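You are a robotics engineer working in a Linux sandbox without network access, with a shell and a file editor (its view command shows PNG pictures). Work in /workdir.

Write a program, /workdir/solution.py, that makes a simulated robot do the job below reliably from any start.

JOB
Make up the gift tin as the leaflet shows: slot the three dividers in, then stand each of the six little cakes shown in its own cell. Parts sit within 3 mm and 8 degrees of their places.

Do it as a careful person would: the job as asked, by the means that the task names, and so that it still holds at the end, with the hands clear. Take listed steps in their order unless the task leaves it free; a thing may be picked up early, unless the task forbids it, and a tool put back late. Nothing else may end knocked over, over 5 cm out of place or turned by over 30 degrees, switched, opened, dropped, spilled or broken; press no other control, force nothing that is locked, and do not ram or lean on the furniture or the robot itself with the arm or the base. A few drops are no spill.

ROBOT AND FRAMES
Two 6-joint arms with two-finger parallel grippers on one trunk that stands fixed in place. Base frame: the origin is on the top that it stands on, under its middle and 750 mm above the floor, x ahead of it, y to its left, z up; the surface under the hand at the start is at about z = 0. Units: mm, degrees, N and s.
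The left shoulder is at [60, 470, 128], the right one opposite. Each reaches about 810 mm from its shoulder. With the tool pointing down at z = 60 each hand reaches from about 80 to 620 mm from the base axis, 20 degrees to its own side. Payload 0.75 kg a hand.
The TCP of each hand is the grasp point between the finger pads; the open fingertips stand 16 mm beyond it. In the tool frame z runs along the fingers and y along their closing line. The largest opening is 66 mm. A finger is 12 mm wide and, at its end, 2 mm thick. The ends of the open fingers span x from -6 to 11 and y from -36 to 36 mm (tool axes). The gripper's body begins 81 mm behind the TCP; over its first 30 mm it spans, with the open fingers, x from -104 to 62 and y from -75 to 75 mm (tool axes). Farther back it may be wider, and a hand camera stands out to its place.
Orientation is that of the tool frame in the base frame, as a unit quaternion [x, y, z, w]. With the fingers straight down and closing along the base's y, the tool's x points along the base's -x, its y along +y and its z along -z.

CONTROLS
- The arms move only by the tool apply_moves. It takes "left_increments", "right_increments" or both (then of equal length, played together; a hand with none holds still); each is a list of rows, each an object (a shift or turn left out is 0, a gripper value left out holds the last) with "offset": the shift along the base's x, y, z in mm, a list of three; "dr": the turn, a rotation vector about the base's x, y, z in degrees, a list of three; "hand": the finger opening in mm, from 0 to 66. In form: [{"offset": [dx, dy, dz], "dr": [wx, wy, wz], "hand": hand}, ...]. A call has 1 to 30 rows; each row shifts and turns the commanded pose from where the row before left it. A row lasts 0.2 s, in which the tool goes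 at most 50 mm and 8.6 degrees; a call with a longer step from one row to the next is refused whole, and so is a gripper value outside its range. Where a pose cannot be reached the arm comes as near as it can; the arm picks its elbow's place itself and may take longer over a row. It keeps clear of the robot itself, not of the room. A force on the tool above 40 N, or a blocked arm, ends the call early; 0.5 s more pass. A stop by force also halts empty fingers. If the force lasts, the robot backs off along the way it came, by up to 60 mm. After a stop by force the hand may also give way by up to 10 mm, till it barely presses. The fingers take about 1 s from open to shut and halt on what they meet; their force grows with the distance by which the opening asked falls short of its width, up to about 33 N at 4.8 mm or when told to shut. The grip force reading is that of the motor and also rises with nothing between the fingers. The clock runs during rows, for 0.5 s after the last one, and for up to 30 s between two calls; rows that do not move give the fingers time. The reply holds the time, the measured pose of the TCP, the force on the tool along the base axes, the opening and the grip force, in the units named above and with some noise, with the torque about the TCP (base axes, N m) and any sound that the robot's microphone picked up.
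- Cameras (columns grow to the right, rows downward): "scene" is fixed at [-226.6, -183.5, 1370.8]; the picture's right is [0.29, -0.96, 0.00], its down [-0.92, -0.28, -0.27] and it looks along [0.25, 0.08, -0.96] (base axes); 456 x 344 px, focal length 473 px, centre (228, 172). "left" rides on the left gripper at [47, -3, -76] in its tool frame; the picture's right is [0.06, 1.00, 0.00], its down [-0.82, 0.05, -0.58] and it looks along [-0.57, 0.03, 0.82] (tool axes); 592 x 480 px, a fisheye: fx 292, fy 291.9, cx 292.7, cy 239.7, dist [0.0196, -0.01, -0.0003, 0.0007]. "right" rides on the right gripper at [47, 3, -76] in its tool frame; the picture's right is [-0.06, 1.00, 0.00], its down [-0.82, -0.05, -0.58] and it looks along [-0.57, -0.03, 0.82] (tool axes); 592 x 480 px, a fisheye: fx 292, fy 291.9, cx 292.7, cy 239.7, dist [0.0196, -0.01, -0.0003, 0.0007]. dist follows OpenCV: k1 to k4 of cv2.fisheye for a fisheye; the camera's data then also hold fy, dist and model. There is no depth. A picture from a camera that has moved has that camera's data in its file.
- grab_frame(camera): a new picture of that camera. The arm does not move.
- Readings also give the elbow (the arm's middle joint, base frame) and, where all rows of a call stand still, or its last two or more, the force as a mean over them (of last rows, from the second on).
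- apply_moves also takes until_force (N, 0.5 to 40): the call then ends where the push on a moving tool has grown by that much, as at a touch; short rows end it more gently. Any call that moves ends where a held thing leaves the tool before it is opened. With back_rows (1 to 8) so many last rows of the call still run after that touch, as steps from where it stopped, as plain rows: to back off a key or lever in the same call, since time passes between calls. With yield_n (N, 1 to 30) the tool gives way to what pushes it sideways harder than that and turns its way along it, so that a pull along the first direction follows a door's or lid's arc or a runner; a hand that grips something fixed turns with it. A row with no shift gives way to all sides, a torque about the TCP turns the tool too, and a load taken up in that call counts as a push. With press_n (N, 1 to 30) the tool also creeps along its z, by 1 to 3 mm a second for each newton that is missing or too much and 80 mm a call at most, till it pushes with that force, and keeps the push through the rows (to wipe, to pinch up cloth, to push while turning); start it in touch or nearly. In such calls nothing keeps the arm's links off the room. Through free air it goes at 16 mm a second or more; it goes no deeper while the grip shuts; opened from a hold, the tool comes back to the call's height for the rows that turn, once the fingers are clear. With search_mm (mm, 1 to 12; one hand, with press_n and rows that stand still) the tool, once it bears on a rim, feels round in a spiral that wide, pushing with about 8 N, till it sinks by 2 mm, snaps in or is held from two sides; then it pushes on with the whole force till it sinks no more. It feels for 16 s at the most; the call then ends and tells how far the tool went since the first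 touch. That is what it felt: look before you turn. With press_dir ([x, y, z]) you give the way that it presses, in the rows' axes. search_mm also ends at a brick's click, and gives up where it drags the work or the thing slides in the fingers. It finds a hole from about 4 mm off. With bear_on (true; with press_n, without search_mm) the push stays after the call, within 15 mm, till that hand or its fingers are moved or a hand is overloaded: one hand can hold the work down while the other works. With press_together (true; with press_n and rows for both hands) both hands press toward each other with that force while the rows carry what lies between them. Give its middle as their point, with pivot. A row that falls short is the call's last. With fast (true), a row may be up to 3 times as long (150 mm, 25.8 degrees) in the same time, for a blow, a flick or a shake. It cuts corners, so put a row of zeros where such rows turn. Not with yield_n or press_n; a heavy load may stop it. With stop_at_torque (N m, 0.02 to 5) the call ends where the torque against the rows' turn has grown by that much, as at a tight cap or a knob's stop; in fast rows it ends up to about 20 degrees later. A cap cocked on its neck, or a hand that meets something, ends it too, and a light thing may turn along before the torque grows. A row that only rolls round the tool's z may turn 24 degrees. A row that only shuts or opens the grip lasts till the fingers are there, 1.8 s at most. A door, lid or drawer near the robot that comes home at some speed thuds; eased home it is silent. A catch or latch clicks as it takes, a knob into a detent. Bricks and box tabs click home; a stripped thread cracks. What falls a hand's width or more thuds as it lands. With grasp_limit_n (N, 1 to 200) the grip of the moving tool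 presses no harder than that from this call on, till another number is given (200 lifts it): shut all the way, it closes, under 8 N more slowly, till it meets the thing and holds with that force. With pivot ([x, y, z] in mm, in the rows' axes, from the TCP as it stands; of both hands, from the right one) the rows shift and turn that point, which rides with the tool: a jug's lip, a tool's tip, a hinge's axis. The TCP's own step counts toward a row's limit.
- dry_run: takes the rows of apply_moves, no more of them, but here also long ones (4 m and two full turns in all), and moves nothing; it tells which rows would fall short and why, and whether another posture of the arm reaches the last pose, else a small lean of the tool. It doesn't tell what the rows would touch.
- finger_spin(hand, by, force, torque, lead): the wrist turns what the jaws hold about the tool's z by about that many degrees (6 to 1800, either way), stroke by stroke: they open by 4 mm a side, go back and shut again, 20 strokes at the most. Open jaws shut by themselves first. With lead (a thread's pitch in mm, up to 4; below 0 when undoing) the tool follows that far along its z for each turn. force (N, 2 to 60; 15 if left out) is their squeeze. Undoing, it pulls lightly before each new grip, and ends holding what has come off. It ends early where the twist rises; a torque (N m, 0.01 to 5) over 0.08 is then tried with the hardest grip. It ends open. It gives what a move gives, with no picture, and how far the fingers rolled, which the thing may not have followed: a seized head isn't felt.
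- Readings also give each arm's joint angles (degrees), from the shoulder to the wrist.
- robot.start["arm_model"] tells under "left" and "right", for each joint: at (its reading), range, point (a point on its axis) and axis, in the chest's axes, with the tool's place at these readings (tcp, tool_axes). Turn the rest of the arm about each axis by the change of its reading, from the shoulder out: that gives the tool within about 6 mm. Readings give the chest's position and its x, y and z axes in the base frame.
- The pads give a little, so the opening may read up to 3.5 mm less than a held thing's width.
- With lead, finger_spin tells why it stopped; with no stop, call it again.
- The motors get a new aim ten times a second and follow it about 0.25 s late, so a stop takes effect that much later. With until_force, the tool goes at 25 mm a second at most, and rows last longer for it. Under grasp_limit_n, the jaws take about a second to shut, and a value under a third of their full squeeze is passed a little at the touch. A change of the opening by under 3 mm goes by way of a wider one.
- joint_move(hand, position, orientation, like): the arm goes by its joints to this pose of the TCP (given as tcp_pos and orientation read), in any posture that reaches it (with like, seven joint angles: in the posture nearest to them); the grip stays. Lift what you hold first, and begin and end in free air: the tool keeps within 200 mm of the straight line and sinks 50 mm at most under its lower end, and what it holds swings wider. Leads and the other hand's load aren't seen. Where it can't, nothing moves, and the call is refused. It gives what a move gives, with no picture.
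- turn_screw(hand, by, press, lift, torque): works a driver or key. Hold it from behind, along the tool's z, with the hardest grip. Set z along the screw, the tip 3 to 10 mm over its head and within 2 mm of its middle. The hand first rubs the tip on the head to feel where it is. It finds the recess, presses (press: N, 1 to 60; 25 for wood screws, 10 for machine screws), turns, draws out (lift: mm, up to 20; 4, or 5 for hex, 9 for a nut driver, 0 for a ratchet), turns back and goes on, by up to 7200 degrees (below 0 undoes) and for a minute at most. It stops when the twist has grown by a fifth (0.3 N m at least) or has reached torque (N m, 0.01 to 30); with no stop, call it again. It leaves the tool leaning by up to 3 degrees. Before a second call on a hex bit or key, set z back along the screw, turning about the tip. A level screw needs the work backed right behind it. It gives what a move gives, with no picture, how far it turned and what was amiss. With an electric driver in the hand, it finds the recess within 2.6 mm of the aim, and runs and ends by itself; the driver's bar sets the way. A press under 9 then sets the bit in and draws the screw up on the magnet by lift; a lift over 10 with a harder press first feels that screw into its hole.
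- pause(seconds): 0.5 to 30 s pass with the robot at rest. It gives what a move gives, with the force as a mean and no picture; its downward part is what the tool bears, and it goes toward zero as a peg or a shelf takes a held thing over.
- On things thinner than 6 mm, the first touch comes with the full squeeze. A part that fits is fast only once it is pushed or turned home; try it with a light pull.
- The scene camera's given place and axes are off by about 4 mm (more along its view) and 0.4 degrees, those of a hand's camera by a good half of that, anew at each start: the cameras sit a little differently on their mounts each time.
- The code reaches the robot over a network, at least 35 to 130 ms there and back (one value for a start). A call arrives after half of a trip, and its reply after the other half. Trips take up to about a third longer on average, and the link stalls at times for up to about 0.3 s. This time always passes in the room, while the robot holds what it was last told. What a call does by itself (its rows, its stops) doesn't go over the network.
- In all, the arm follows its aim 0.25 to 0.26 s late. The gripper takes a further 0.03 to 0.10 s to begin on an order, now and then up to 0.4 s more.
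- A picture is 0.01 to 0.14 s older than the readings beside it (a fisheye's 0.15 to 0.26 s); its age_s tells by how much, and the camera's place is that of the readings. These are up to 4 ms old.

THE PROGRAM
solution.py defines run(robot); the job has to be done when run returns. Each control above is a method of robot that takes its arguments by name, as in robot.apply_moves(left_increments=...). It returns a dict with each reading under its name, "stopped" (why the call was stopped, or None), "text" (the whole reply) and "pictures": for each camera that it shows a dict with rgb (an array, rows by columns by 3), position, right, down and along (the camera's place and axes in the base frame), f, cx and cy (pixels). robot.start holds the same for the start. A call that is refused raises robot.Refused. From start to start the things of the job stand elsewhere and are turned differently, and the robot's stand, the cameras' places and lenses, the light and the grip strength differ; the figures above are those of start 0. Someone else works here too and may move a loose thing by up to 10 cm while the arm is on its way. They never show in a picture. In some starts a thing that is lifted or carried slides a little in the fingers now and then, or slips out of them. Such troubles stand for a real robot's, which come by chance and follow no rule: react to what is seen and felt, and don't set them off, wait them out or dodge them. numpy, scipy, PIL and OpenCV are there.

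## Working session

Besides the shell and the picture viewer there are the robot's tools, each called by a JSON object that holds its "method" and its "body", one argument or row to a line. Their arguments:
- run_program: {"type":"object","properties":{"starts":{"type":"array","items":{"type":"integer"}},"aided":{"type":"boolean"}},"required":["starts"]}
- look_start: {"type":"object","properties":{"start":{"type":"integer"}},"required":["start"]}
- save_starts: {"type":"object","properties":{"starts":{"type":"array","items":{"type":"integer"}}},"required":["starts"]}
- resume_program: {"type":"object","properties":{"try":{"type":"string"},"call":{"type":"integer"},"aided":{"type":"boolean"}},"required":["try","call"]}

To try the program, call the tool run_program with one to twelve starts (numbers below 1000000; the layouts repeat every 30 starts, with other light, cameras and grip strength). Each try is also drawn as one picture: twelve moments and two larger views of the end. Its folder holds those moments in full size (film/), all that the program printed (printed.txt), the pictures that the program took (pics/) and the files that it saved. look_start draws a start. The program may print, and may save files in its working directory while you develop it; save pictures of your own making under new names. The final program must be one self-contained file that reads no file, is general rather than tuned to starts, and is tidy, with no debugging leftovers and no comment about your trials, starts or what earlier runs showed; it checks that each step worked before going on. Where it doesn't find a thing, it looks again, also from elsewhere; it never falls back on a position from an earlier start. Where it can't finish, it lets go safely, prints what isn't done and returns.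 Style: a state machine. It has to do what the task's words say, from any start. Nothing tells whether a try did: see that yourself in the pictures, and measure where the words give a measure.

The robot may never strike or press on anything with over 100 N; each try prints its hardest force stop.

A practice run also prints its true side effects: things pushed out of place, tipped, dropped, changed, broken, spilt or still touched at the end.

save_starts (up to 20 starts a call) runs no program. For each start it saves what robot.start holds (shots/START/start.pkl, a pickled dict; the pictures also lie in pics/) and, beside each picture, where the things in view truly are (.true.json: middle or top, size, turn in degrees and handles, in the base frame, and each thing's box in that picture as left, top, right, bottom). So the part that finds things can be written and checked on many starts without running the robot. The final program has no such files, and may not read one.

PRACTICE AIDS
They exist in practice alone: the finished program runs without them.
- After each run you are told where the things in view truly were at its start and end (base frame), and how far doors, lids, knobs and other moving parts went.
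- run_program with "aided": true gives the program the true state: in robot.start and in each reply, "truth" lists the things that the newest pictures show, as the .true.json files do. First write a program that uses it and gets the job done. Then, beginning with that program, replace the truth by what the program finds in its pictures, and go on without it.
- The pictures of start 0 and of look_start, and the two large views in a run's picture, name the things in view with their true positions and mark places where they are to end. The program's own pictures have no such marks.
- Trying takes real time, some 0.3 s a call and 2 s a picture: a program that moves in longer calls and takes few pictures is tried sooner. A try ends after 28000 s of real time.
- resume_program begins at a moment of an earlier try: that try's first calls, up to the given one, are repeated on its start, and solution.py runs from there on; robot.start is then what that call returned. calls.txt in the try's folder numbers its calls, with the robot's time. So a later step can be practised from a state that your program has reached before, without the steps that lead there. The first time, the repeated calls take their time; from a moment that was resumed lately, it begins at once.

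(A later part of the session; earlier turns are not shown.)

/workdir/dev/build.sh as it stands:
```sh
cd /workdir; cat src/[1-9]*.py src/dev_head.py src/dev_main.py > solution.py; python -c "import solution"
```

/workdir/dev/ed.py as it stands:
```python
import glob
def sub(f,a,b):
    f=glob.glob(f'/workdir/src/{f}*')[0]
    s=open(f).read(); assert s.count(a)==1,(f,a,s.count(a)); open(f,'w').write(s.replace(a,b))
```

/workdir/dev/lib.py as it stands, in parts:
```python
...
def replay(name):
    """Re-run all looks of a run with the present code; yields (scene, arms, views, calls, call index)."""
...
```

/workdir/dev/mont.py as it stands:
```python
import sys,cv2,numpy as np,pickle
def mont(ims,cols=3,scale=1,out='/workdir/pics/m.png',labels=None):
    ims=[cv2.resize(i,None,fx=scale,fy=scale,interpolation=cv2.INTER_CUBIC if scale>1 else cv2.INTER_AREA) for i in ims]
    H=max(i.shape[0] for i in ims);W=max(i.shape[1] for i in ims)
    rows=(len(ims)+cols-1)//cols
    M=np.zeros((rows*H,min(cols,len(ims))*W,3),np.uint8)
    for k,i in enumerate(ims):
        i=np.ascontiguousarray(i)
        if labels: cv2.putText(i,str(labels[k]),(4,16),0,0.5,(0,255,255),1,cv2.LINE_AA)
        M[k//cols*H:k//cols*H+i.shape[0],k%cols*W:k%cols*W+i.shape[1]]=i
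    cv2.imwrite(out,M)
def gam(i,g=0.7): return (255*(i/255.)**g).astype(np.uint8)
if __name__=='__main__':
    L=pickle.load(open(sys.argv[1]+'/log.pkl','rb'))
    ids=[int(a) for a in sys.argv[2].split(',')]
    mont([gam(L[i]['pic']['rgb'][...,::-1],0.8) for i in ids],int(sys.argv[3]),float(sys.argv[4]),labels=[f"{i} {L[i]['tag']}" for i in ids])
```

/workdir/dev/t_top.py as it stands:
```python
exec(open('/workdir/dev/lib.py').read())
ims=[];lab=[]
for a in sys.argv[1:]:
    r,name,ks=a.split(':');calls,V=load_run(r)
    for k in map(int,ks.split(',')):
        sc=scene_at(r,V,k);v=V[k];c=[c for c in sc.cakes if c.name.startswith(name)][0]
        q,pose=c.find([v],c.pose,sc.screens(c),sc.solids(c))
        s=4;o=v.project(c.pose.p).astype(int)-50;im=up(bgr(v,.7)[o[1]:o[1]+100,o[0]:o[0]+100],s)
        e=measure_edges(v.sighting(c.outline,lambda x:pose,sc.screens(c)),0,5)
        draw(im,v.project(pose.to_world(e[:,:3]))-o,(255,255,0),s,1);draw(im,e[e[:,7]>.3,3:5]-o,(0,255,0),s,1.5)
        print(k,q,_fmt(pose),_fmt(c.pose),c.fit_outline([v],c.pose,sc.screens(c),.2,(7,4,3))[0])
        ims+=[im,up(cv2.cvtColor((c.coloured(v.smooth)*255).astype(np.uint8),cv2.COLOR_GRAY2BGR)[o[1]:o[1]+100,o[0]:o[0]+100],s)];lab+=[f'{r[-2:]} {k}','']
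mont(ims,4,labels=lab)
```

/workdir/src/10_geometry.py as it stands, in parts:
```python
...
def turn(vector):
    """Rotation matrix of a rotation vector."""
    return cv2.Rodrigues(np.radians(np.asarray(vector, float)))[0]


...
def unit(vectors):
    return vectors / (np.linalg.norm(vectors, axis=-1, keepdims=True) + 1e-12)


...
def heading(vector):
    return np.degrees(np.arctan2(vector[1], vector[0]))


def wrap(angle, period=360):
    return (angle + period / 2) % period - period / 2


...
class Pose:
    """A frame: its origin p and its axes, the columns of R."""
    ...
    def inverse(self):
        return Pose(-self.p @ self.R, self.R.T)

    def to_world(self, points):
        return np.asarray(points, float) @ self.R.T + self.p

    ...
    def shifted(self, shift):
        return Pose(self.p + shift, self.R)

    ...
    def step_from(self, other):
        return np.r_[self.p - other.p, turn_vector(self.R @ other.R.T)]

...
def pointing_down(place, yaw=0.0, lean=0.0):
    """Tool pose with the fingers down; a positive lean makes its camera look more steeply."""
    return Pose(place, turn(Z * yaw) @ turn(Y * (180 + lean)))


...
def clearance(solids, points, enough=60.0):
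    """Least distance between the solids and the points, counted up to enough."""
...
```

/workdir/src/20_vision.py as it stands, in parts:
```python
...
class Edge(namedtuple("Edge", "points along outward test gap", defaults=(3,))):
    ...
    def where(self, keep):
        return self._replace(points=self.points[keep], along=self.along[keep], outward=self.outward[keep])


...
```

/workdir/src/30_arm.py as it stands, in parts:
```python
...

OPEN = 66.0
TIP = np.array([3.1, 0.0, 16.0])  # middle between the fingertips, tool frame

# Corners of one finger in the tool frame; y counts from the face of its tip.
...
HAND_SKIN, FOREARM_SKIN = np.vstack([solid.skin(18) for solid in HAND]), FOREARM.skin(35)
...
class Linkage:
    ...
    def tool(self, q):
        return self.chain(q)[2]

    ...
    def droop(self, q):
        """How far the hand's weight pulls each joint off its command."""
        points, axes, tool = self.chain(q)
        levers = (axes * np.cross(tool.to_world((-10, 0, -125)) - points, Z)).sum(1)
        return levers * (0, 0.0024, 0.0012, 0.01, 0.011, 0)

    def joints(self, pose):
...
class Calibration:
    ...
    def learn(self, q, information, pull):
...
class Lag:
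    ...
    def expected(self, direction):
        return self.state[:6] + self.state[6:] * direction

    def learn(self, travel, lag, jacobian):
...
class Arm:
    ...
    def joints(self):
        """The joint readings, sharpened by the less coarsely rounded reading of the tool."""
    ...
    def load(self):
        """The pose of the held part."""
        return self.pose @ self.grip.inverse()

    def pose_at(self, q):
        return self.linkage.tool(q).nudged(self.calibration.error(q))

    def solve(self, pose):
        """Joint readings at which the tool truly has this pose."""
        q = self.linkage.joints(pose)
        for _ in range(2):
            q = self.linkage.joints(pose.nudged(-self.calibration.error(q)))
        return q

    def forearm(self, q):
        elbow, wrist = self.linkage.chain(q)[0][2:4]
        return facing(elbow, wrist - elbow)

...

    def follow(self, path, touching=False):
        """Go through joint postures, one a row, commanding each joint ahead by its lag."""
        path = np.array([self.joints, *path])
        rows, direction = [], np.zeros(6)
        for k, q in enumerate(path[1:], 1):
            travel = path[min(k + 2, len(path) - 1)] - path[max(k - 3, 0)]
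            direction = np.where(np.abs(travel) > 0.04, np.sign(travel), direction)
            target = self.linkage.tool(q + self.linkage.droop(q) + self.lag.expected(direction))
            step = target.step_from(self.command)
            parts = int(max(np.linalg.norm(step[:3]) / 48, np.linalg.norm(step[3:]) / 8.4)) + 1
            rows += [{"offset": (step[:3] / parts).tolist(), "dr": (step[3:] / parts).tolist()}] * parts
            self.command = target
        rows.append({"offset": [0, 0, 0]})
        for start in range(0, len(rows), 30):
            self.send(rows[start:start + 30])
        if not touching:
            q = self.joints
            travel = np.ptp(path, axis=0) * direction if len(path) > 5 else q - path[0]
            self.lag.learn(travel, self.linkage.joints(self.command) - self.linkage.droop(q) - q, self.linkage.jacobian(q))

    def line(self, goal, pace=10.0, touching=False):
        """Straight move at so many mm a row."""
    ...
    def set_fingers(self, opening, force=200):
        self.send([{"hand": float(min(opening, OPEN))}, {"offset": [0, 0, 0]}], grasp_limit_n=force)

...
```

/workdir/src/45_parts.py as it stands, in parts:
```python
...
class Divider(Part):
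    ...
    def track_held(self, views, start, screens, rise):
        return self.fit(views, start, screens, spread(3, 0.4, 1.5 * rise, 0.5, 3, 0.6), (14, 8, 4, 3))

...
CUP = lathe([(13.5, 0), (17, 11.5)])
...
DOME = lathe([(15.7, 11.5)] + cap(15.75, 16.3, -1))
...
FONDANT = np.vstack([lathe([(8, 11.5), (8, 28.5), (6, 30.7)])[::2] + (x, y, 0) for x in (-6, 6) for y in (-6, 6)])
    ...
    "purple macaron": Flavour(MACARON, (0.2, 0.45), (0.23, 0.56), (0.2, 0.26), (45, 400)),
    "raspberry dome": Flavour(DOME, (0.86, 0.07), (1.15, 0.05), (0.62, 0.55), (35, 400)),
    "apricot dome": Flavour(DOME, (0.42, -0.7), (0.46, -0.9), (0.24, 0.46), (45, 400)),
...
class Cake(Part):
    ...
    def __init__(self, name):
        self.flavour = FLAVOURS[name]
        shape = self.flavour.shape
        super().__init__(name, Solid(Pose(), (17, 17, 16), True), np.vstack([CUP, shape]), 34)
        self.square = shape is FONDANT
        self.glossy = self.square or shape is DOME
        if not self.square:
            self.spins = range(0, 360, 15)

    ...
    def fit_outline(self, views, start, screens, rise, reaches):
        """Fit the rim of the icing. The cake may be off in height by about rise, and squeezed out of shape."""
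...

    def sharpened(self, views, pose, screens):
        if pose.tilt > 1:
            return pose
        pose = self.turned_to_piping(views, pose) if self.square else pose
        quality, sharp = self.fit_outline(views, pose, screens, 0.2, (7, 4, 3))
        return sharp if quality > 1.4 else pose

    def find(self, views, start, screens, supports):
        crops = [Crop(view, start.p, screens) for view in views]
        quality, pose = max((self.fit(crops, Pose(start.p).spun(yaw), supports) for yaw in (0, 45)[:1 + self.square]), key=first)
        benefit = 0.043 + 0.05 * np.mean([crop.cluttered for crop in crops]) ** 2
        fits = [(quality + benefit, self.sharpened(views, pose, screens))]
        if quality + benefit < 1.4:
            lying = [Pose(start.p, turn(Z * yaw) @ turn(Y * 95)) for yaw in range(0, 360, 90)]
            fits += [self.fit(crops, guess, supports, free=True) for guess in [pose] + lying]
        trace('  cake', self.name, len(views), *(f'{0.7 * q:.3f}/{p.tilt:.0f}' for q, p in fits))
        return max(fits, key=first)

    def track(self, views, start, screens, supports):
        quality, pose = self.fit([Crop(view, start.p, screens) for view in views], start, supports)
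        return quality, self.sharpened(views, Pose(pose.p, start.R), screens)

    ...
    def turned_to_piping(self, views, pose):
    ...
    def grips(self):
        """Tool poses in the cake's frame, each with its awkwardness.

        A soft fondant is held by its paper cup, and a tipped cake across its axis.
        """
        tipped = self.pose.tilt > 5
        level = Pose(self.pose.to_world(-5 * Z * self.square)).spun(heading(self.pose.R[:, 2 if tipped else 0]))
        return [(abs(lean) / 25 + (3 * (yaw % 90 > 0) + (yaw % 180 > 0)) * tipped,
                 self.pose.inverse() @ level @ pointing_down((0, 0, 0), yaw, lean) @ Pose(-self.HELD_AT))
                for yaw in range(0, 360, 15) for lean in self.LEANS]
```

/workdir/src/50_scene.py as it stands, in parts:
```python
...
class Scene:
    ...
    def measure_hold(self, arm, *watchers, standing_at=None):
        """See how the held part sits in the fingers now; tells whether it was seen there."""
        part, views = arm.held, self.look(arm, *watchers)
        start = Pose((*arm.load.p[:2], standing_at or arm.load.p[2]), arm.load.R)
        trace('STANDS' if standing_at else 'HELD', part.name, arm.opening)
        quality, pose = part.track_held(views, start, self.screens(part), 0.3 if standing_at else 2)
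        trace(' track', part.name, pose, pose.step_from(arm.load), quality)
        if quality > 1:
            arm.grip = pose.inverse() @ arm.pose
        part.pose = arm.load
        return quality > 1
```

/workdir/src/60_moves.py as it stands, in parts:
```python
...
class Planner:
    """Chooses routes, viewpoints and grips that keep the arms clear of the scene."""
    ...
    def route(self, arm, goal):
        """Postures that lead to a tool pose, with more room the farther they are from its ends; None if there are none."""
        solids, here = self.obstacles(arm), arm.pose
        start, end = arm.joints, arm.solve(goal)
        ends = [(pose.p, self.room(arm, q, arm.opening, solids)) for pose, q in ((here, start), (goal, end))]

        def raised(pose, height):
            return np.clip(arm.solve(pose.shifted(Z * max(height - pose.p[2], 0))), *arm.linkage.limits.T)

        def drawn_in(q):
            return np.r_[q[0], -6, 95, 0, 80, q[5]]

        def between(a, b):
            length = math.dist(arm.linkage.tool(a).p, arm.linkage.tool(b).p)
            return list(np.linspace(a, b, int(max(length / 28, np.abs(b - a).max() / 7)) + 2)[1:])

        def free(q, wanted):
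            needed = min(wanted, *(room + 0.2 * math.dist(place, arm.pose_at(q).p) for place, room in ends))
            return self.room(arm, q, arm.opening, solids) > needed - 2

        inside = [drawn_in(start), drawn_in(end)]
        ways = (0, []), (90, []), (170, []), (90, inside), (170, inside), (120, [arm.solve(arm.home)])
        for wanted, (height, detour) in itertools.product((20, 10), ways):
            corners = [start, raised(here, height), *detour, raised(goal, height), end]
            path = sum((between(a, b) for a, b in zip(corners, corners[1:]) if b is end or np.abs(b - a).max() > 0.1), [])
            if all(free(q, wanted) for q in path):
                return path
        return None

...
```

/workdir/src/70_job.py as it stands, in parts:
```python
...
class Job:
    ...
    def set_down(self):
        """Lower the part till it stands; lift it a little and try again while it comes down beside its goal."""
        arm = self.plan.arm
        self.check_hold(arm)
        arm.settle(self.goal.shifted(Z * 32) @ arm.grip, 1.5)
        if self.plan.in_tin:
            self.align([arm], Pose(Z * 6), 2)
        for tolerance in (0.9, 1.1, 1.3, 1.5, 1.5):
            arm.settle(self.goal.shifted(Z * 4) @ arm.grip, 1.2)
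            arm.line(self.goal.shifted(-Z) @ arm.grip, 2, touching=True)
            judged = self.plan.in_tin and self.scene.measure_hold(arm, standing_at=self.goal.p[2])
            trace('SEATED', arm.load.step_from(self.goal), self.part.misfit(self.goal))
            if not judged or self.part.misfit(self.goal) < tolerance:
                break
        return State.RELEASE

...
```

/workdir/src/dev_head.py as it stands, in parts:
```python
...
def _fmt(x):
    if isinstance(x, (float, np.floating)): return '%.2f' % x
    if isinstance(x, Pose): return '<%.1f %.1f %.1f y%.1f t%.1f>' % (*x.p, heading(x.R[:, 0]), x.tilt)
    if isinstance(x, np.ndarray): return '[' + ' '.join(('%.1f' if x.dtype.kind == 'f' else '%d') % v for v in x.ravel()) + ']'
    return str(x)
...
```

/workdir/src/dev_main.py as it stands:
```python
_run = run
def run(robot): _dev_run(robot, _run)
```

View /workdir/pics/m.png

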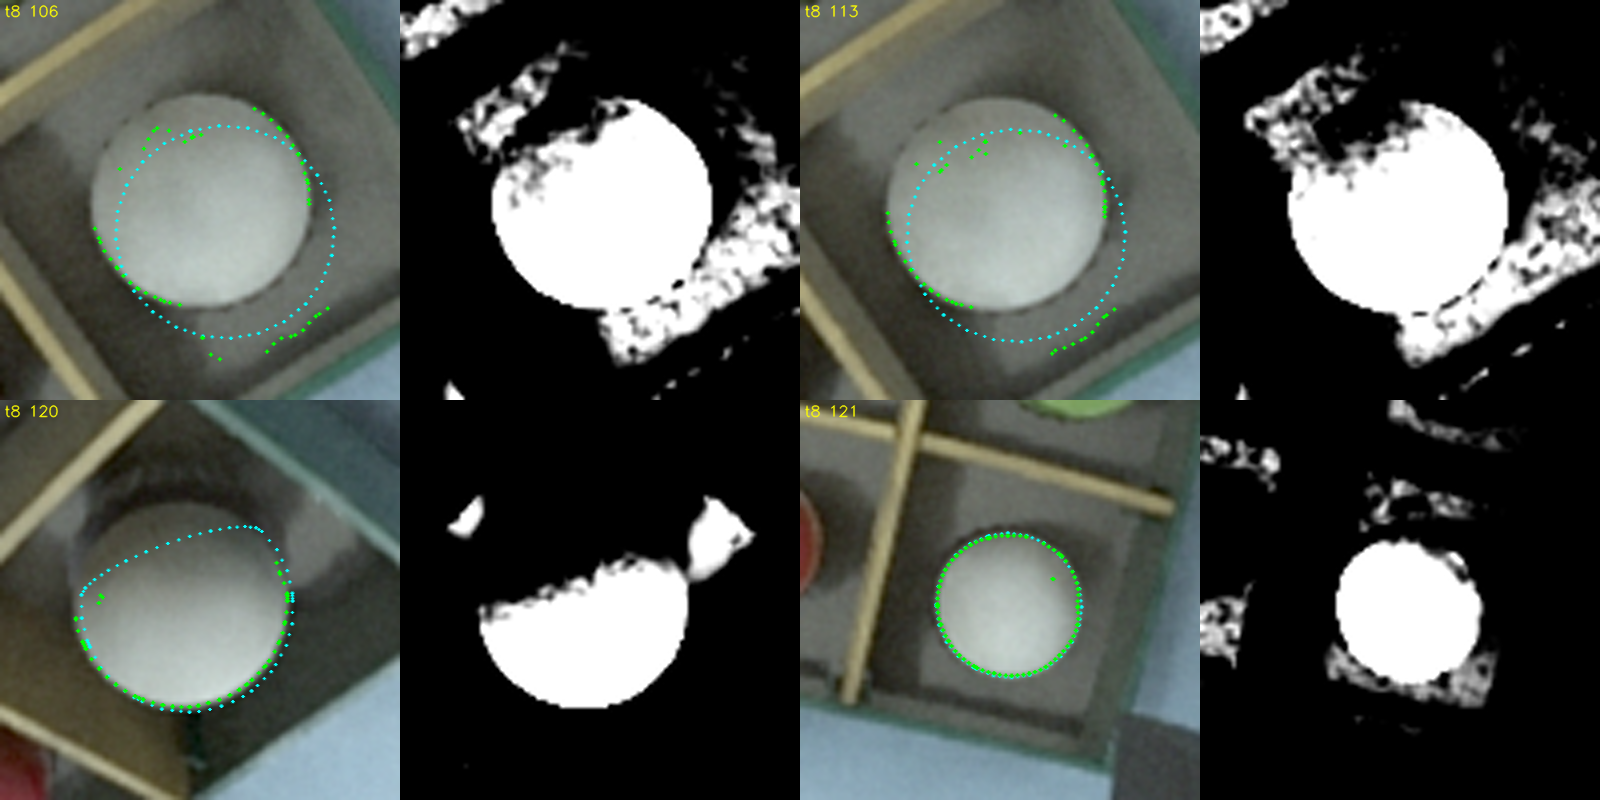

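```bash
cd /workdir && python - <<'E'
import sys; sys.path.insert(0,'dev')
from ed import sub
sub('45','''    def sharpened(self, views, pose, screens):
        if pose.tilt > 1:
            return pose
        pose = self.turned_to_piping(views, pose) if self.square else pose
        quality, sharp = self.fit_outline(views, pose, screens, 0.2, (7, 4, 3))
        return sharp if quality > 1.4 else pose
''','''    def sharpened(self, views, pose, expected, screens):
        """Improve an upright pose by the rim of the icing, which is also sought where the cake was expected."""
        if pose.tilt > 1:
            return pose
        pose = self.turned_to_piping(views, pose) if self.square else pose
        starts = pose, Pose((*expected.p[:2], pose.p[2]), pose.R)
        return max((1.4, pose), *(self.fit_outline(views, start, screens, 0.2, (7, 4, 3)) for start in starts), key=first)[1]
''')
sub('45',"self.sharpened(views, pose, screens))]","self.sharpened(views, pose, start, screens))]")
sub('45',"Pose(pose.p, start.R), screens)","Pose(pose.p, start.R), start, screens)")
E
python dev/t_top.py 022_start8:coco:106,113,120,121
cat > dev/a.py <<'E'
exec(open('/workdir/dev/lib.py').read())
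for sc,arms,views,calls,i in replay('022_start3'):
    if views[0].index==85: break
arm=arms[0];c=sc.by['raspberry dome'];arm.held=c;arm.grip=sc.grip;pl=Planner(sc)
arm.readings.update(calls[290][2])
goal=Pose((157.4,6.7,68),turn(Z*30.2))@arm.grip
print(arm.joints,arm.solve(goal),_fmt(arm.pose),_fmt(goal),arm.linkage.limits.T)
room=Planner.room
def dbg(arm,q,o,solids):
    r=room(arm,q,o,solids)
    if r<18:
        t=arm.pose_at(q);s=min(solids,key=lambda s:room(arm,q,o,[s]));print(_fmt(q),_fmt(t),'%.1f'%r,_fmt(s.pose),s.half,'%.0f %.0f'%(clearance([s],t.to_world(HAND_SKIN)),clearance([s],arm.forearm(q).to_world(FOREARM_SKIN))))
    return r
Planner.room=staticmethod(dbg)
print(pl.route(arm,goal))
E
python dev/a.py | head -40
```

```text
106 1.2543761934835453 <213.3 -153.3 28.1 y0.0 t0.0> <212.5 -153.3 28.0 y105.3 t0.0> 2.6470588235294117
113 1.266623911603663 <213.0 -152.1 28.0 y0.0 t0.0> <212.5 -153.1 28.0 y135.3 t0.0> 2.8104575163398695
120 1.1355317500677289 <213.8 -154.3 30.9 y164.7 t65.0> <207.1 -152.8 28.0 y0.0 t0.0> 1.9393939393939394
121 1.4311717487782158 <212.3 -152.7 28.0 y-0.0 t0.0> <211.9 -152.5 28.1 y-0.0 t0.0> 3.2098765432098766
[113.61  17.1   97.97 -12.88  66.97 106.72] [81.01 20.28 92.74 -7.97 53.99 42.75] <-66.8 -69.2 78.0 y-164.9 t165.2> <157.2 6.5 79.2 y-134.8 t165.0> [[-169.    -98.     28.22 -169.     14.   -169.  ]
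 [ 169.     64.    172.    169.    120.    169.  ]]
[113.6 17.1 98.0 -12.9 67.0 106.7] <-66.8 -69.2 78.0 y-164.9 t165.2> 11.8 <-108.1 4.0 390.0 y0.0 t20.0> (22, 22, 320) 16 28
[110.4 17.4 97.4 -12.4 65.7 100.3] <-48.5 -57.0 77.5 y-161.9 t166.0> -2.8 <-108.1 4.0 390.0 y0.0 t20.0> (22, 22, 320) 1 15
[113.6 16.2 96.9 -12.7 68.9 106.1] <-66.8 -69.2 90.0 y-164.9 t165.2> 11.8 <-108.1 4.0 390.0 y0.0 t20.0> (22, 22, 320) 16 27
[113.6 15.8 95.2 -12.6 70.8 105.6] <-67.4 -67.0 100.6 y-165.0 t165.1> 8.2 <-108.1 4.0 390.0 y0.0 t20.0> (22, 22, 320) 12 25
[113.6 16.2 96.9 -12.7 68.9 106.1] <-66.8 -69.2 90.0 y-164.9 t165.2> 11.8 <-108.1 4.0 390.0 y0.0 t20.0> (22, 22, 320) 16 27
[113.6 15.8 95.2 -12.6 70.8 105.6] <-67.4 -67.0 100.6 y-165.0 t165.1> 8.2 <-108.1 4.0 390.0 y0.0 t20.0> (22, 22, 320) 12 25
[113.6 15.7 95.8 -12.6 70.4 105.7] <-67.0 -68.6 98.9 y-165.0 t165.2> 8.9 <-108.1 4.0 390.0 y0.0 t20.0> (22, 22, 320) 13 26
[110.4 17.4 97.4 -12.4 65.7 100.3] <-48.5 -57.0 77.5 y-161.9 t166.0> -2.8 <-108.1 4.0 390.0 y0.0 t20.0> (22, 22, 320) 1 15
[113.6 16.2 96.9 -12.7 68.9 106.1] <-66.8 -69.2 90.0 y-164.9 t165.2> 11.8 <-108.1 4.0 390.0 y0.0 t20.0> (22, 22, 320) 16 27
[110.4 16.5 96.3 -12.2 67.6 99.8] <-48.5 -56.9 89.4 y-161.9 t166.0> -6.8 <-108.1 4.0 390.0 y0.0 t20.0> (22, 22, 320) -3 16
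[113.6 15.8 95.2 -12.6 70.8 105.6] <-67.4 -67.0 100.6 y-165.0 t165.1> 8.2 <-108.1 4.0 390.0 y0.0 t20.0> (22, 22, 320) 12 25
[113.6 14.6 92.5 -12.3 74.7 104.5] <-67.6 -66.3 123.6 y-165.0 t165.1> 1.1 <-108.1 4.0 390.0 y0.0 t20.0> (22, 22, 320) 5 24
[113.6 16.2 96.9 -12.7 68.9 106.1] <-66.8 -69.2 90.0 y-164.9 t165.2> 11.8 <-108.1 4.0 390.0 y0.0 t20.0> (22, 22, 320) 16 27
[113.6 12.5 96.5 -10.6 70.8 106.2] <-71.0 -75.2 116.6 y-166.7 t167.2> 1.1 <-108.1 4.0 390.0 y0.0 t20.0> (22, 22, 320) 5 36
[113.6 15.8 95.2 -12.6 70.8 105.6] <-67.4 -67.0 100.6 y-165.0 t165.1> 8.2 <-108.1 4.0 390.0 y0.0 t20.0> (22, 22, 320) 12 25
[113.6 14.6 92.5 -12.3 74.7 104.5] <-67.6 -66.3 123.6 y-165.0 t165.1> 1.1 <-108.1 4.0 390.0 y0.0 t20.0> (22, 22, 320) 5 24
[113.6 15.7 95.8 -12.6 70.4 105.7] <-67.0 -68.6 98.9 y-165.0 t165.2> 8.9 <-108.1 4.0 390.0 y0.0 t20.0> (22, 22, 320) 13 26
[113.6 14.2 93.7 -12.2 73.9 104.7] <-66.8 -69.2 120.0 y-164.9 t165.2> 2.1 <-108.1 4.0 390.0 y0.0 t20.0> (22, 22, 320) 6 27
None
```

```bash
cd /workdir && python - <<'E'
import sys; sys.path.insert(0,'dev')
from ed import sub
sub('60','''        def raised(pose, height):
            return np.clip(arm.solve(pose.shifted(Z * max(height - pose.p[2], 0))), *arm.linkage.limits.T)
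''','''        def raised(pose, height, inward):
            shift = Z * max(height - pose.p[2], 0) + unit(arm.linkage.shoulder - pose.p) * (inward, inward, 0)
            return np.clip(arm.solve(pose.shifted(shift)), *arm.linkage.limits.T)
''')
sub('60','''        for wanted, (height, detour) in itertools.product((20, 10), ways):
            corners = [start, raised(here, height), *detour, raised(goal, height), end]
''','''        for wanted, (height, detour), inward in itertools.product((20, 10), ways, (0, 70, 140)):
            corners = [start, raised(here, height, inward), *detour, raised(goal, height, inward), end]
''')
sub('30','''        """Go through joint postures, one a row, commanding each joint ahead by its lag."""
        path = np.array([self.joints, *path])
        rows, direction = [], np.zeros(6)
        for k, q in enumerate(path[1:], 1):
            travel = path[min(k + 2, len(path) - 1)] - path[max(k - 3, 0)]
            direction = np.where(np.abs(travel) > 0.04, np.sign(travel), direction)
            target = self.linkage.tool(q + self.linkage.droop(q) + self.lag.expected(direction))
            step = target.step_from(self.command)
            parts = int(max(np.linalg.norm(step[:3]) / 48, np.linalg.norm(step[3:]) / 8.4)) + 1
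            rows += [{"offset": (step[:3] / parts).tolist(), "dr": (step[3:] / parts).tolist()}] * parts
            self.command = target
        rows.append({"offset": [0, 0, 0]})
        for start''','''        """Go through joint postures, one a row. At the end the joints are eased, or they would creep on."""
        path = np.array([self.joints, *path])
        rows, direction = [], np.zeros(6)
        for k, q in enumerate(path[1:], 1):
            travel = path[min(k + 2, len(path) - 1)] - path[max(k - 3, 0)]
            direction = np.where(np.abs(travel) > 0.04, np.sign(travel), direction)
            rows += self.rows_to(q, direction)
        pulled_to = self.linkage.joints(self.command)
        rows += [STILL, STILL] + self.rows_to(path[-1], 0)
        for start''')
sub('30','''self.lag.learn(travel, self.linkage.joints(self.command) - ''','''self.lag.learn(travel, pulled_to - ''')
sub('30','''    def follow(self''','''    def rows_to(self, q, direction):
        """Rows that command each joint ahead of a posture by its lag when it goes in this direction."""
        target = self.linkage.tool(q + self.linkage.droop(q) + self.lag.expected(direction))
        step, self.command = target.step_from(self.command), target
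        count = int(max(np.linalg.norm(step[:3]) / 48, np.linalg.norm(step[3:]) / 8.4)) + 1
        return [{"offset": (step[:3] / count).tolist(), "dr": (step[3:] / count).tolist()}] * count

    def follow(self''')
sub('30','''{"offset": [0, 0, 0]}], grasp''','''STILL], grasp''')
sub('30','''OPEN = 66.0
''','''OPEN = 66.0
STILL = {"offset": [0, 0, 0]}
''')
# fondant
sub('45','''np.vstack([CUP, shape]), 34)
        self.square = shape is FONDANT
        self.glossy = self.square or shape is DOME
''','''np.vstack([CUP, shape]), 30 if self.square else 34)
''')
sub('45','''        shape = self.flavour.shape
''','''        shape = self.flavour.shape
        self.square = shape is FONDANT
        self.glossy = self.square or shape is DOME
''')
sub('45',"-5 * Z * self.square","-3.5 * Z * self.square")
sub('45','''        return [(abs(lean) / 25 + (3 * (yaw % 90 > 0) + (yaw % 180 > 0)) * tipped,
                 self.pose.inverse() @ level @ pointing_down((0, 0, 0), yaw, lean) @ Pose(-self.HELD_AT))
                for yaw in range(0, 360, 15) for lean in self.LEANS]
''','''        for yaw, lean in itertools.product(range(0, 360, 15), self.LEANS):
            grip = self.pose.inverse() @ level @ pointing_down((0, 0, 0), yaw, lean) @ Pose(-self.HELD_AT)
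            cornerwise = abs(wrap(heading(grip.R[:, 1]), 90)) * self.square
            if cornerwise < 20 or tipped:
                yield abs(lean) / 25 + cornerwise / 5 + (3 * (yaw % 90 > 0) + (yaw % 180 > 0)) * tipped, grip
''')
sub('50',"0.3 if standing_at else 2)","0.3 if standing_at else 1.2)")
sub('45',"1.5 * rise","2.5 * rise")
sub('70','''            arm.line(self.goal.shifted(-Z) @ arm.grip, 2, touching=True)
''','''            for depth in (1, 2, 3):
                if arm.load.p[2] > self.goal.p[2] + 0.4:
                    arm.line(self.goal.shifted(-Z * depth) @ arm.grip, 2, touching=True)
''')
E
python dev/a.py | tail -3 | cut -c1-200; sh dev/build.sh
```

```text
[108.3 5.1 112.6 -12.2 61.7 96.0] <-15.2 -113.7 88.9 y-158.8 t166.6> 16.3 <-108.1 4.0 390.0 y0.0 t20.0> (22, 22, 320) 20 60
[114.3 12.2 103.9 -13.0 66.1 107.7] <-60.4 -94.7 84.5 y-164.9 t165.2> 16.5 <-108.1 4.0 390.0 y0.0 t20.0> (22, 22, 320) 20 50
[array([114.3 ,  12.22, 103.92, -12.95,  66.1 , 107.68]), array([114.98,   7.34, 109.87, -13.03,  65.23, 108.64]), array([115.66,   2.46, 115.82, -13.1 ,  64.36, 109.6 ]), array([116.35,  -2.43, 121.7
```

{"method": "run_program", "body": {
  "starts": [0,2,3,4,14,20],
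  "aided": true
}}

```text
start 0: the program ran to its end; ended at 954 s after 398 calls; force stops 0; side effects: none; picture: runs/024_start0/film.png
truly, at the start (base frame, mm): long divider middle [190.0, 120.0, 21.0], turned -180.0 degrees; short divider middle [190.0, 170.0, 21.0], turned -180.0 degrees; short divider middle [190.0, 220.0, 21.0], turned -180.0 degrees; pink fondant cake middle [91.0, -248.0, 24.0], turned 2.0 degrees; chocolate truffle middle [35.0, -137.0, 18.0], turned 28.0 degrees; green macaron middle [262.0, -256.0, 23.0], turned 81.0 degrees; lemon fondant cake middle [262.0, -322.0, 24.0], turned 90.0 degrees; raspberry dome middle [194.0, -193.0, 24.0], turned 165.0 degrees; coconut ball middle [188.0, -253.0, 25.0], turned -17.0 degrees; gift tin leaflet middle [451.0, -47.0, 133.0], turned -95.0 degrees; gift tin middle [190.0, -45.0, 22.0], turned -90.0 degrees; blue pastry board middle [190.0, -45.0, 9.0], turned -90.0 degrees; apricot dome middle [262.0, -190.0, 24.0], turned 72.0 degrees; purple macaron middle [118.0, -190.0, 23.0], turned 90.0 degrees
truly, at the end (base frame, mm): long divider middle [192.0, -44.0, 25.0], turned 90.0 degrees; short divider middle [192.0, -14.0, 25.0], turned -180.0 degrees; short divider middle [192.0, -73.0, 25.0], turned 0.0 degrees; pink fondant cake middle [221.0, 16.0, 28.0], turned -90.0 degrees; chocolate truffle middle [222.0, -43.0, 29.0], turned 110.0 degrees; green macaron middle [222.0, -102.0, 27.0], turned -9.0 degrees; lemon fondant cake middle [163.0, 15.0, 28.0], turned 90.0 degrees; raspberry dome middle [162.0, -44.0, 28.0], turned 60.0 degrees; coconut ball middle [163.0, -103.0, 29.0], turned -124.0 degrees; apricot dome middle [262.0, -190.0, 24.0],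 turned 72.0 degrees; purple macaron middle [118.0, -190.0, 23.0], turned 90.0 degrees; gift tin leaflet middle [451.0, -47.0, 133.0], turned -95.0 degrees; gift tin middle [192.0, -43.0, 22.0], turned -90.0 degrees; blue pastry board middle [190.0, -45.0, 9.0], turned -90.0 degrees
truly, parts that move: light switch rocker turns from -7 (shut) to 7 (open) degrees: 7 at the start, 7 to 7 on the way, 7 at the end
find: the short divider is nowhere to be seen
The gift tin is made up.

start 2: the program ran to its end; ended at 909 s after 395 calls; force stops 0; side effects: none; picture: runs/024_start2/film.png
truly, at the start (base frame, mm): long divider middle [290.0, 170.0, 21.0], turned -180.0 degrees; short divider middle [290.0, 220.0, 21.0], turned -180.0 degrees; short divider middle [290.0, 270.0, 21.0], turned -180.0 degrees; pink fondant cake middle [92.0, -85.0, 16.0], turned 102.0 degrees; chocolate truffle middle [304.0, -183.0, 25.0], turned 12.0 degrees; green macaron middle [193.0, -3.0, 23.0], turned 158.0 degrees; lemon fondant cake middle [362.0, -272.0, 24.0], turned 90.0 degrees; raspberry dome middle [274.0, -124.0, 24.0], turned -92.0 degrees; coconut ball middle [395.0, -26.0, 25.0], turned -5.0 degrees; apricot dome middle [362.0, -140.0, 24.0], turned 72.0 degrees; purple macaron middle [218.0, -140.0, 23.0], turned 90.0 degrees; gift tin middle [290.0, 5.0, 22.0], turned -90.0 degrees; blue pastry board middle [290.0, 5.0, 9.0], turned -90.0 degrees; gift tin leaflet middle [570.0, -23.0, 133.0], turned -92.0 degrees
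truly, at the end (base frame, mm): long divider middle [291.0, 3.0, 25.0], turned 90.0 degrees; short divider middle [291.0, -26.0, 25.0], turned -180.0 degrees; short divider middle [291.0, 33.0, 25.0], turned -180.0 degrees; pink fondant cake middle [320.0, 63.0, 28.0], turned -91.0 degrees; chocolate truffle middle [321.0, 2.0, 29.0], turned -79.0 degrees; green macaron middle [320.0, -55.0, 27.0], turned 99.0 degrees; lemon fondant cake middle [261.0, 61.0, 28.0], turned 89.0 degrees; raspberry dome middle [262.0, 3.0, 28.0], turned -77.0 degrees; coconut ball middle [261.0, -58.0, 29.0], turned 55.0 degrees; purple macaron middle [218.0, -140.0, 23.0], turned 90.0 degrees; apricot dome middle [362.0, -140.0, 24.0], turned 72.0 degrees
carry: the right arm stopped: stopped in row 9 (right hand): the held thing left the tool; the commanded pose is now the measured one
The gift tin is made up.

start 3: the program ran to its end; ended at 1020 s after 406 calls; force stops 0; side effects: none; picture: runs/024_start3/film.png
truly, at the start (base frame, mm): long divider middle [190.0, 170.0, 21.0], turned -180.0 degrees; short divider middle [190.0, 220.0, 21.0], turned -180.0 degrees; short divider middle [190.0, 270.0, 21.0], turned -180.0 degrees; pink fondant cake middle [118.0, -272.0, 24.0], turned 108.0 degrees; chocolate truffle middle [89.0, -211.0, 25.0], turned -179.0 degrees; green macaron middle [199.0, -204.0, 23.0], turned -114.0 degrees; lemon fondant cake middle [262.0, -272.0, 24.0], turned 90.0 degrees; raspberry dome middle [-60.0, -75.0, 16.0], turned 60.0 degrees; coconut ball middle [24.0, -83.0, 16.0], turned 94.0 degrees; gift tin leaflet middle [454.0, 96.0, 133.0], turned -95.0 degrees; apricot dome middle [262.0, -140.0, 24.0], turned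 72.0 degrees; gift tin middle [190.0, 5.0, 22.0], turned -90.0 degrees; blue pastry board middle [190.0, 5.0, 9.0], turned -90.0 degrees; purple macaron middle [118.0, -140.0, 23.0], turned 90.0 degrees
truly, at the end (base frame, mm): long divider middle [190.0, 2.0, 25.0], turned 90.0 degrees; short divider middle [191.0, 32.0, 25.0], turned -180.0 degrees; short divider middle [191.0, -27.0, 25.0], turned -180.0 degrees; pink fondant cake middle [220.0, 62.0, 28.0], turned 91.0 degrees; chocolate truffle middle [220.0, 3.0, 29.0], turned -44.0 degrees; green macaron middle [219.0, -56.0, 27.0], turned 142.0 degrees; lemon fondant cake middle [161.0, 60.0, 28.0], turned 90.0 degrees; raspberry dome middle [160.0, 1.0, 28.0], turned 90.0 degrees; coconut ball middle [191.0, -195.0, 24.0], turned 157.0 degrees; purple macaron middle [118.0, -140.0, 23.0], turned 90.0 degrees; apricot dome middle [262.0, -140.0, 24.0], turned 72.0 degrees; gift tin middle [191.0, 2.0, 22.0], turned -90.0 degrees; blue pastry board middle [190.0, 5.0, 9.0], turned -90.0 degrees; gift tin leaflet middle [454.0, 96.0, 133.0], turned -95.0 degrees
truly, parts that move: light switch rocker turns from -7 (shut) to 7 (open) degrees: 7 at the start, 7 to 7 on the way, 7 at the end
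pick: the coconut ball is no longer where it was
pick: the coconut ball is no longer where it was
pick: the coconut ball is no longer where it was
carry: no free way for the right arm
carry: no free way for the right arm
carry: no free way for the right arm
finish: no free way for the right arm
Not done: coconut ball

start 4: the program ran to its end; ended at 870 s after 363 calls; force stops 0; side effects: none; picture: runs/024_start4/film.png
truly, at the start (base frame, mm): long divider middle [190.0, 170.0, 21.0], turned -180.0 degrees; short divider middle [190.0, 220.0, 21.0], turned -180.0 degrees; short divider middle [190.0, 270.0, 21.0], turned -180.0 degrees; pink fondant cake middle [182.0, -200.0, 24.0], turned -161.0 degrees; chocolate truffle middle [110.0, -210.0, 25.0], turned -159.0 degrees; green macaron middle [301.0, -198.0, 23.0], turned 0.0 degrees; lemon fondant cake middle [262.0, -272.0, 24.0], turned 90.0 degrees; raspberry dome middle [28.0, -146.0, 14.0], turned 31.0 degrees; coconut ball middle [190.0, -272.0, 25.0], turned 99.0 degrees; gift tin leaflet middle [469.0, 59.0, 133.0], turned -88.0 degrees; gift tin middle [190.0, 5.0, 22.0], turned -90.0 degrees; blue pastry board middle [190.0, 5.0, 9.0], turned -90.0 degrees; apricot dome middle [262.0, -140.0, 24.0], turned 72.0 degrees; purple macaron middle [118.0, -140.0, 23.0], turned 90.0 degrees
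truly, at the end (base frame, mm): long divider middle [193.0, 0.0, 25.0], turned 90.0 degrees; short divider middle [194.0, 29.0, 25.0], turned 180.0 degrees; short divider middle [193.0, -30.0, 25.0], turned 180.0 degrees; pink fondant cake middle [222.0, 58.0, 28.0], turned -92.0 degrees; chocolate truffle middle [222.0, -1.0, 29.0], turned 168.0 degrees; green macaron middle [221.0, -59.0, 27.0], turned -90.0 degrees; lemon fondant cake middle [164.0, 60.0, 28.0], turned 90.0 degrees; raspberry dome middle [163.0, 0.0, 28.0], turned -58.0 degrees; coconut ball middle [163.0, -58.0, 29.0], turned -12.0 degrees; apricot dome middle [262.0, -140.0, 24.0], turned 72.0 degrees; purple macaron middle [118.0, -140.0, 23.0], turned 90.0 degrees; gift tin leaflet middle [469.0, 59.0, 133.0], turned -88.0 degrees
truly, parts that move: light switch rocker turns from -7 (shut) to 7 (open) degrees: 7 at the start, 7 to 7 on the way, 7 at the end
The gift tin is made up.

start 14: the program ran to its end; ended at 650 s after 239 calls; force stops 1, the hardest at 46 N; side effects: none; picture: runs/024_start14/film.png
truly, at the start (base frame, mm): long divider middle [190.0, 170.0, 21.0], turned -180.0 degrees; short divider middle [190.0, 220.0, 21.0], turned -180.0 degrees; short divider middle [190.0, 270.0, 21.0], turned -180.0 degrees; pink fondant cake middle [25.0, -68.0, 16.0], turned -131.0 degrees; chocolate truffle middle [65.0, -195.0, 25.0], turned 177.0 degrees; green macaron middle [286.0, -32.0, 23.0], turned -105.0 degrees; lemon fondant cake middle [262.0, -272.0, 24.0], turned 90.0 degrees; raspberry dome middle [199.0, -188.0, 24.0], turned 128.0 degrees; coconut ball middle [190.0, -272.0, 25.0], turned 99.0 degrees; gift tin leaflet middle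 [467.0, 67.0, 133.0], turned -91.0 degrees; gift tin middle [190.0, 5.0, 22.0], turned -90.0 degrees; blue pastry board middle [190.0, 5.0, 9.0], turned -90.0 degrees; apricot dome middle [262.0, -140.0, 24.0], turned 72.0 degrees; purple macaron middle [118.0, -140.0, 23.0], turned 90.0 degrees
truly, at the end (base frame, mm): long divider middle [191.0, 7.0, 25.0], turned 90.0 degrees; short divider middle [191.0, 37.0, 25.0], turned 180.0 degrees; short divider middle [191.0, -23.0, 25.0], turned 180.0 degrees; pink fondant cake middle [125.0, -226.0, 24.0], turned -126.0 degrees; chocolate truffle middle [12.0, -135.0, 15.0], turned -74.0 degrees; green macaron middle [287.0, -32.0, 23.0], turned -105.0 degrees; lemon fondant cake middle [263.0, -272.0, 24.0], turned 90.0 degrees; raspberry dome middle [200.0, -188.0, 24.0], turned 128.0 degrees; coconut ball middle [191.0, -272.0, 25.0], turned 99.0 degrees; purple macaron middle [119.0, -140.0, 23.0], turned 90.0 degrees; gift tin middle [191.0, 7.0, 22.0], turned -90.0 degrees; blue pastry board middle [191.0, 5.0, 9.0], turned -90.0 degrees; apricot dome middle [263.0, -140.0, 24.0], turned 72.0 degrees; gift tin leaflet middle [467.0, 67.0, 133.0], turned -91.0 degrees
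truly, parts that move: light switch rocker turns from -7 (shut) to 7 (open) degrees: 7 at the start, 7 to 7 on the way, 7 at the end
carry: the right arm stopped: stopped in row 27 (right hand): the held thing left the tool; the commanded pose is now the measured one
carry: the pink fondant did not come along
pick: the pink fondant is no longer where it was
pick: the right arm stopped: stopped in row 10 (right hand): the force on the tool passed its limit at 46 N (the readings are from after the stop); the commanded pose is now the measured one
pick: the pink fondant is no longer where it was
pick: the pink fondant is no longer where it was
finish: out of the right arm's reach
Not done: pink fondant, chocolate truffle, green macaron, lemon fondant, raspberry dome, coconut ball

start 20: the program ran to its end; ended at 973 s after 418 calls; force stops 0; side effects: none; picture: runs/024_start20/film.png
truly, at the start (base frame, mm): long divider middle [340.0, 120.0, 21.0], turned -180.0 degrees; short divider middle [340.0, 170.0, 21.0], turned -180.0 degrees; short divider middle [340.0, 220.0, 21.0], turned -180.0 degrees; pink fondant cake middle [447.0, -117.0, 24.0], turned -16.0 degrees; chocolate truffle middle [195.0, -250.0, 20.0], turned -36.0 degrees; green macaron middle [402.0, -256.0, 23.0], turned 58.0 degrees; lemon fondant cake middle [173.0, -131.0, 16.0], turned -87.0 degrees; raspberry dome middle [342.0, -240.0, 24.0], turned -49.0 degrees; coconut ball middle [340.0, -322.0, 25.0], turned 99.0 degrees; gift tin middle [340.0, -45.0, 22.0], turned -90.0 degrees; blue pastry board middle [340.0, -45.0, 9.0], turned -90.0 degrees; apricot dome middle [412.0, -190.0, 24.0], turned 72.0 degrees; purple macaron middle [268.0, -190.0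, 23.0], turned 90.0 degrees; gift tin leaflet middle [613.0, 5.0, 133.0], turned -92.0 degrees
truly, at the end (base frame, mm): long divider middle [342.0, -44.0, 25.0], turned 90.0 degrees; short divider middle [342.0, -73.0, 25.0], turned 0.0 degrees; short divider middle [342.0, -14.0, 25.0], turned -180.0 degrees; pink fondant cake middle [371.0, 15.0, 28.0], turned 91.0 degrees; chocolate truffle middle [372.0, -43.0, 29.0], turned -168.0 degrees; green macaron middle [372.0, -102.0, 27.0], turned -17.0 degrees; lemon fondant cake middle [312.0, 14.0, 28.0], turned 91.0 degrees; raspberry dome middle [312.0, -44.0, 28.0], turned -139.0 degrees; coconut ball middle [314.0, -103.0, 29.0], turned 34.0 degrees; purple macaron middle [268.0, -190.0, 23.0], turned 90.0 degrees; apricot dome middle [412.0, -190.0, 24.0], turned 72.0 degrees; gift tin middle [342.0, -44.0, 22.0], turned -90.0 degrees; blue pastry board middle [340.0, -45.0, 9.0], turned -90.0 degrees
pick: the coconut ball is no longer where it was
The gift tin is made up.
```

```bash
cd /workdir; python dev/report.py 024 | uniq -f2 | cut -c1-130; echo; sed -n '/MISFIT pink/,$p' runs/024_start14/trace.txt | grep -E "TRUE (pink|choc)|PLAN|GRIP |TROUB|MISFIT|track|SEATED|locate (pink|choc)" | grep -v STATE | cut -c1-165 | head -70
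```

```text
024_start0 picks 10 [398 p108] real 913.15 cpu 183.75 tin +2 +2 +0° err 0.5 0.5 0.5 1.1 1.1 1.1
     [98 p33] TROUBLE the short divider is nowhere to be seen
024_start2 picks 10 [395 p100] real 906.54 cpu 177.39 tin +1 -2 +0° err 1.1 1.1 1.1 1.1 0.5 2.1
     [211 p58] TROUBLE the right arm stopped: stopped in row 9 (right hand): the held thing left the tool; the commanded pose is n
024_start3 picks 13 [406 p106] real 981.14 cpu 229.30 tin +1 -3 +0° err 1.1 1.1 1.8 1.1 1.8 141.1/t101
     [321 p90] TROUBLE the coconut ball is no longer where it was
     [394 p105] TROUBLE no free way for the right arm
024_start4 picks 10 [363 p101] real 858.39 cpu 172.11 tin +3 -5 +0° err 1.1 1.1 1.5 1.1 0.5 1.1
024_start14 picks 8 [239 p63] real 627.68 cpu 179.02 tin +1 +2 +0° err 307.2/t102 252.3/t111 69.4 352.9 198.8 222.0
     [156 p49] TROUBLE the right arm stopped: stopped in row 27 (right hand): the held thing left the tool; the commanded pose is 
     [158 p50] TROUBLE the pink fondant did not come along
     [178 p54] TROUBLE the pink fondant is no longer where it was
     [191 p56] TROUBLE the right arm stopped: stopped in row 10 (right hand): the force on the tool passed its limit at 46 N (the 
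     [219 p60] TROUBLE the pink fondant is no longer where it was
     [239 p63] TROUBLE out of the right arm's reach
024_start20 picks 12 [418 p111] real 982.80 cpu 196.82 tin +2 +1 +0° err 0.5 1.1 1.1 1.1 0.5 1.5
     [378 p100] TROUBLE the coconut ball is no longer where it was

[146 p48] MISFIT pink fondant 236.50 <-194.8 -133.6 -11.7 y57.5 t95.3>
[146 p48] PLAN right <35.4 -70.5 25.8 y138.2 t155.0> 48 <138.8 -205.4 33.8 y-150.0 t155.0> <131.2 -212.7 24.4 y129.2 t95.3>
[151 p49]  track pink fondant <26.6 -65.8 16.4 y57.4 t95.3> [0.4 -0.2 0.1 0.0 0.0 0.0] 1.39
[154 p49] GRIP 33.20 1.30 [0.3 0.8 0.0 0.1 -0.0 0.1]
[156 p49] TROUBLE the right arm stopped: stopped in row 27 (right hand): the held thing left the tool; the commanded pose is now the measured one
[158 p50]    TRUE pink fondant cake [123 -226 24] -124 102
[158 p50]  track pink fondant <132.7 -216.6 67.3 y111.0 t97.0> [-3.1 -0.7 0.3 -0.2 -0.8 -0.1] 0.65
[158 p50] TROUBLE the pink fondant did not come along
[159 p51]  track pink fondant <132.2 -216.3 67.4 y112.4 t96.9> [-3.2 -0.3 0.2 -0.2 -0.6 -0.1] 0.61
[163 p52]  locate pink fondant <135.4 -216.0 25.0 y115.4 t96.9> -> <124.3 -224.4 24.5 y23.8 t99.5> 1.34
[166 p53]  locate pink fondant <124.3 -224.4 24.5 y23.8 t99.5> -> <124.3 -224.5 24.2 y15.7 t97.8> 1.37
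[166 p53]  locate chocolate truffle <66.2 -192.8 23.6 y-0.0 t0.0> -> <66.3 -193.0 23.9 y-0.0 t0.0> 1.37
[166 p53] MISFIT pink fondant 308.32 <-96.3 -292.9 -3.8 y15.8 t97.8>
[166 p53] PLAN right <120.6 -226.9 33.8 y-136.2 t125.0> 48 <85.6 -264.7 31.5 y-60.0 t145.0> <91.2 -272.6 27.2 y-55.0 t16.9>
[178 p54]  track pink fondant <128.3 -217.5 24.0 y15.7 t97.8> [4.0 7.0 -0.2 0.0 0.0 0.0] 1.20
[178 p54] TROUBLE the pink fondant is no longer where it was
[185 p56]  locate pink fondant <128.3 -217.5 24.0 y15.7 t97.8> -> <123.7 -223.8 24.0 y62.4 t99.5> 1.37
[185 p56]  locate chocolate truffle <66.3 -193.0 23.9 y-0.0 t0.0> -> <65.0 -192.6 23.8 y0.0 t0.0> 1.40
[185 p56] MISFIT pink fondant 307.78 <-95.6 -292.5 -4.0 y62.7 t99.5>
[185 p56] PLAN right <120.0 -226.2 33.7 y-136.0 t125.0> 48 <85.5 -264.6 31.7 y-60.0 t145.0> <91.2 -272.6 27.3 y-63.0 t17.7>
[191 p56] TROUBLE the right arm stopped: stopped in row 10 (right hand): the force on the tool passed its limit at 46 N (the readings are from after the stop); the c
[196 p57]    TRUE pink fondant cake [123 -226 24] -123 102
[196 p57]    TRUE chocolate truffle [15 -138 15] -65 111
[196 p57]  locate pink fondant <123.7 -223.8 24.0 y62.4 t99.5> -> <123.6 -224.3 24.6 y-16.2 t94.9> 1.36
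[198 p58]  locate pink fondant <123.6 -224.3 24.6 y-16.2 t94.9> -> <123.6 -224.4 24.3 y55.8 t96.9> 1.37
[198 p58]  locate chocolate truffle <65.0 -192.6 23.8 y0.0 t0.0> -> <18.9 -134.8 16.6 y8.8 t104.3> 1.27
[198 p58] MISFIT pink fondant 308.93 <-96.3 -293.5 -3.7 y55.9 t96.9>
[198 p58] PLAN right <119.9 -226.6 33.8 y-137.5 t125.0> 48 <90.3 -223.1 31.4 y-90.0 t145.0> <91.2 -232.6 27.2 y-91.6 t16.5>
[210 p59]  track pink fondant <126.9 -219.4 24.1 y55.8 t96.9> [3.3 5.0 -0.2 0.0 0.0 0.0] 1.21
[219 p60]    TRUE pink fondant cake [124 -226 24] -121 102
[219 p60]  track pink fondant <129.3 -216.0 24.3 y55.8 t96.9> [2.3 3.4 0.2 0.0 0.0 0.0] 1.25
[219 p60] TROUBLE the pink fondant is no longer where it was
[224 p61]    TRUE pink fondant cake [123 -226 24] -126 102
[226 p62]  locate pink fondant <129.3 -216.0 24.3 y55.8 t96.9> -> <124.0 -224.6 23.7 y2.3 t99.4> 1.28
[226 p62] MISFIT pink fondant 308.63 <-95.6 -293.4 -4.3 y2.5 t99.4>
[226 p62] PLAN right <120.2 -226.9 33.4 y-137.8 t125.0> 48 <90.3 -222.9 31.6 y-90.0 t145.0> <91.2 -232.6 27.3 y-79.5 t17.7>
[238 p63]    TRUE pink fondant cake [125 -226 24] -126 102
[238 p63]    TRUE chocolate truffle [12 -135 15] -74 111
[238 p63]  track pink fondant <124.0 -224.6 24.8 y2.3 t99.4> [0.0 0.0 1.1 0.0 0.0 0.0] 0.00
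[238 p63] TROUBLE the pink fondant is no longer where it was
[239 p63] TROUBLE out of the right arm's reach
```

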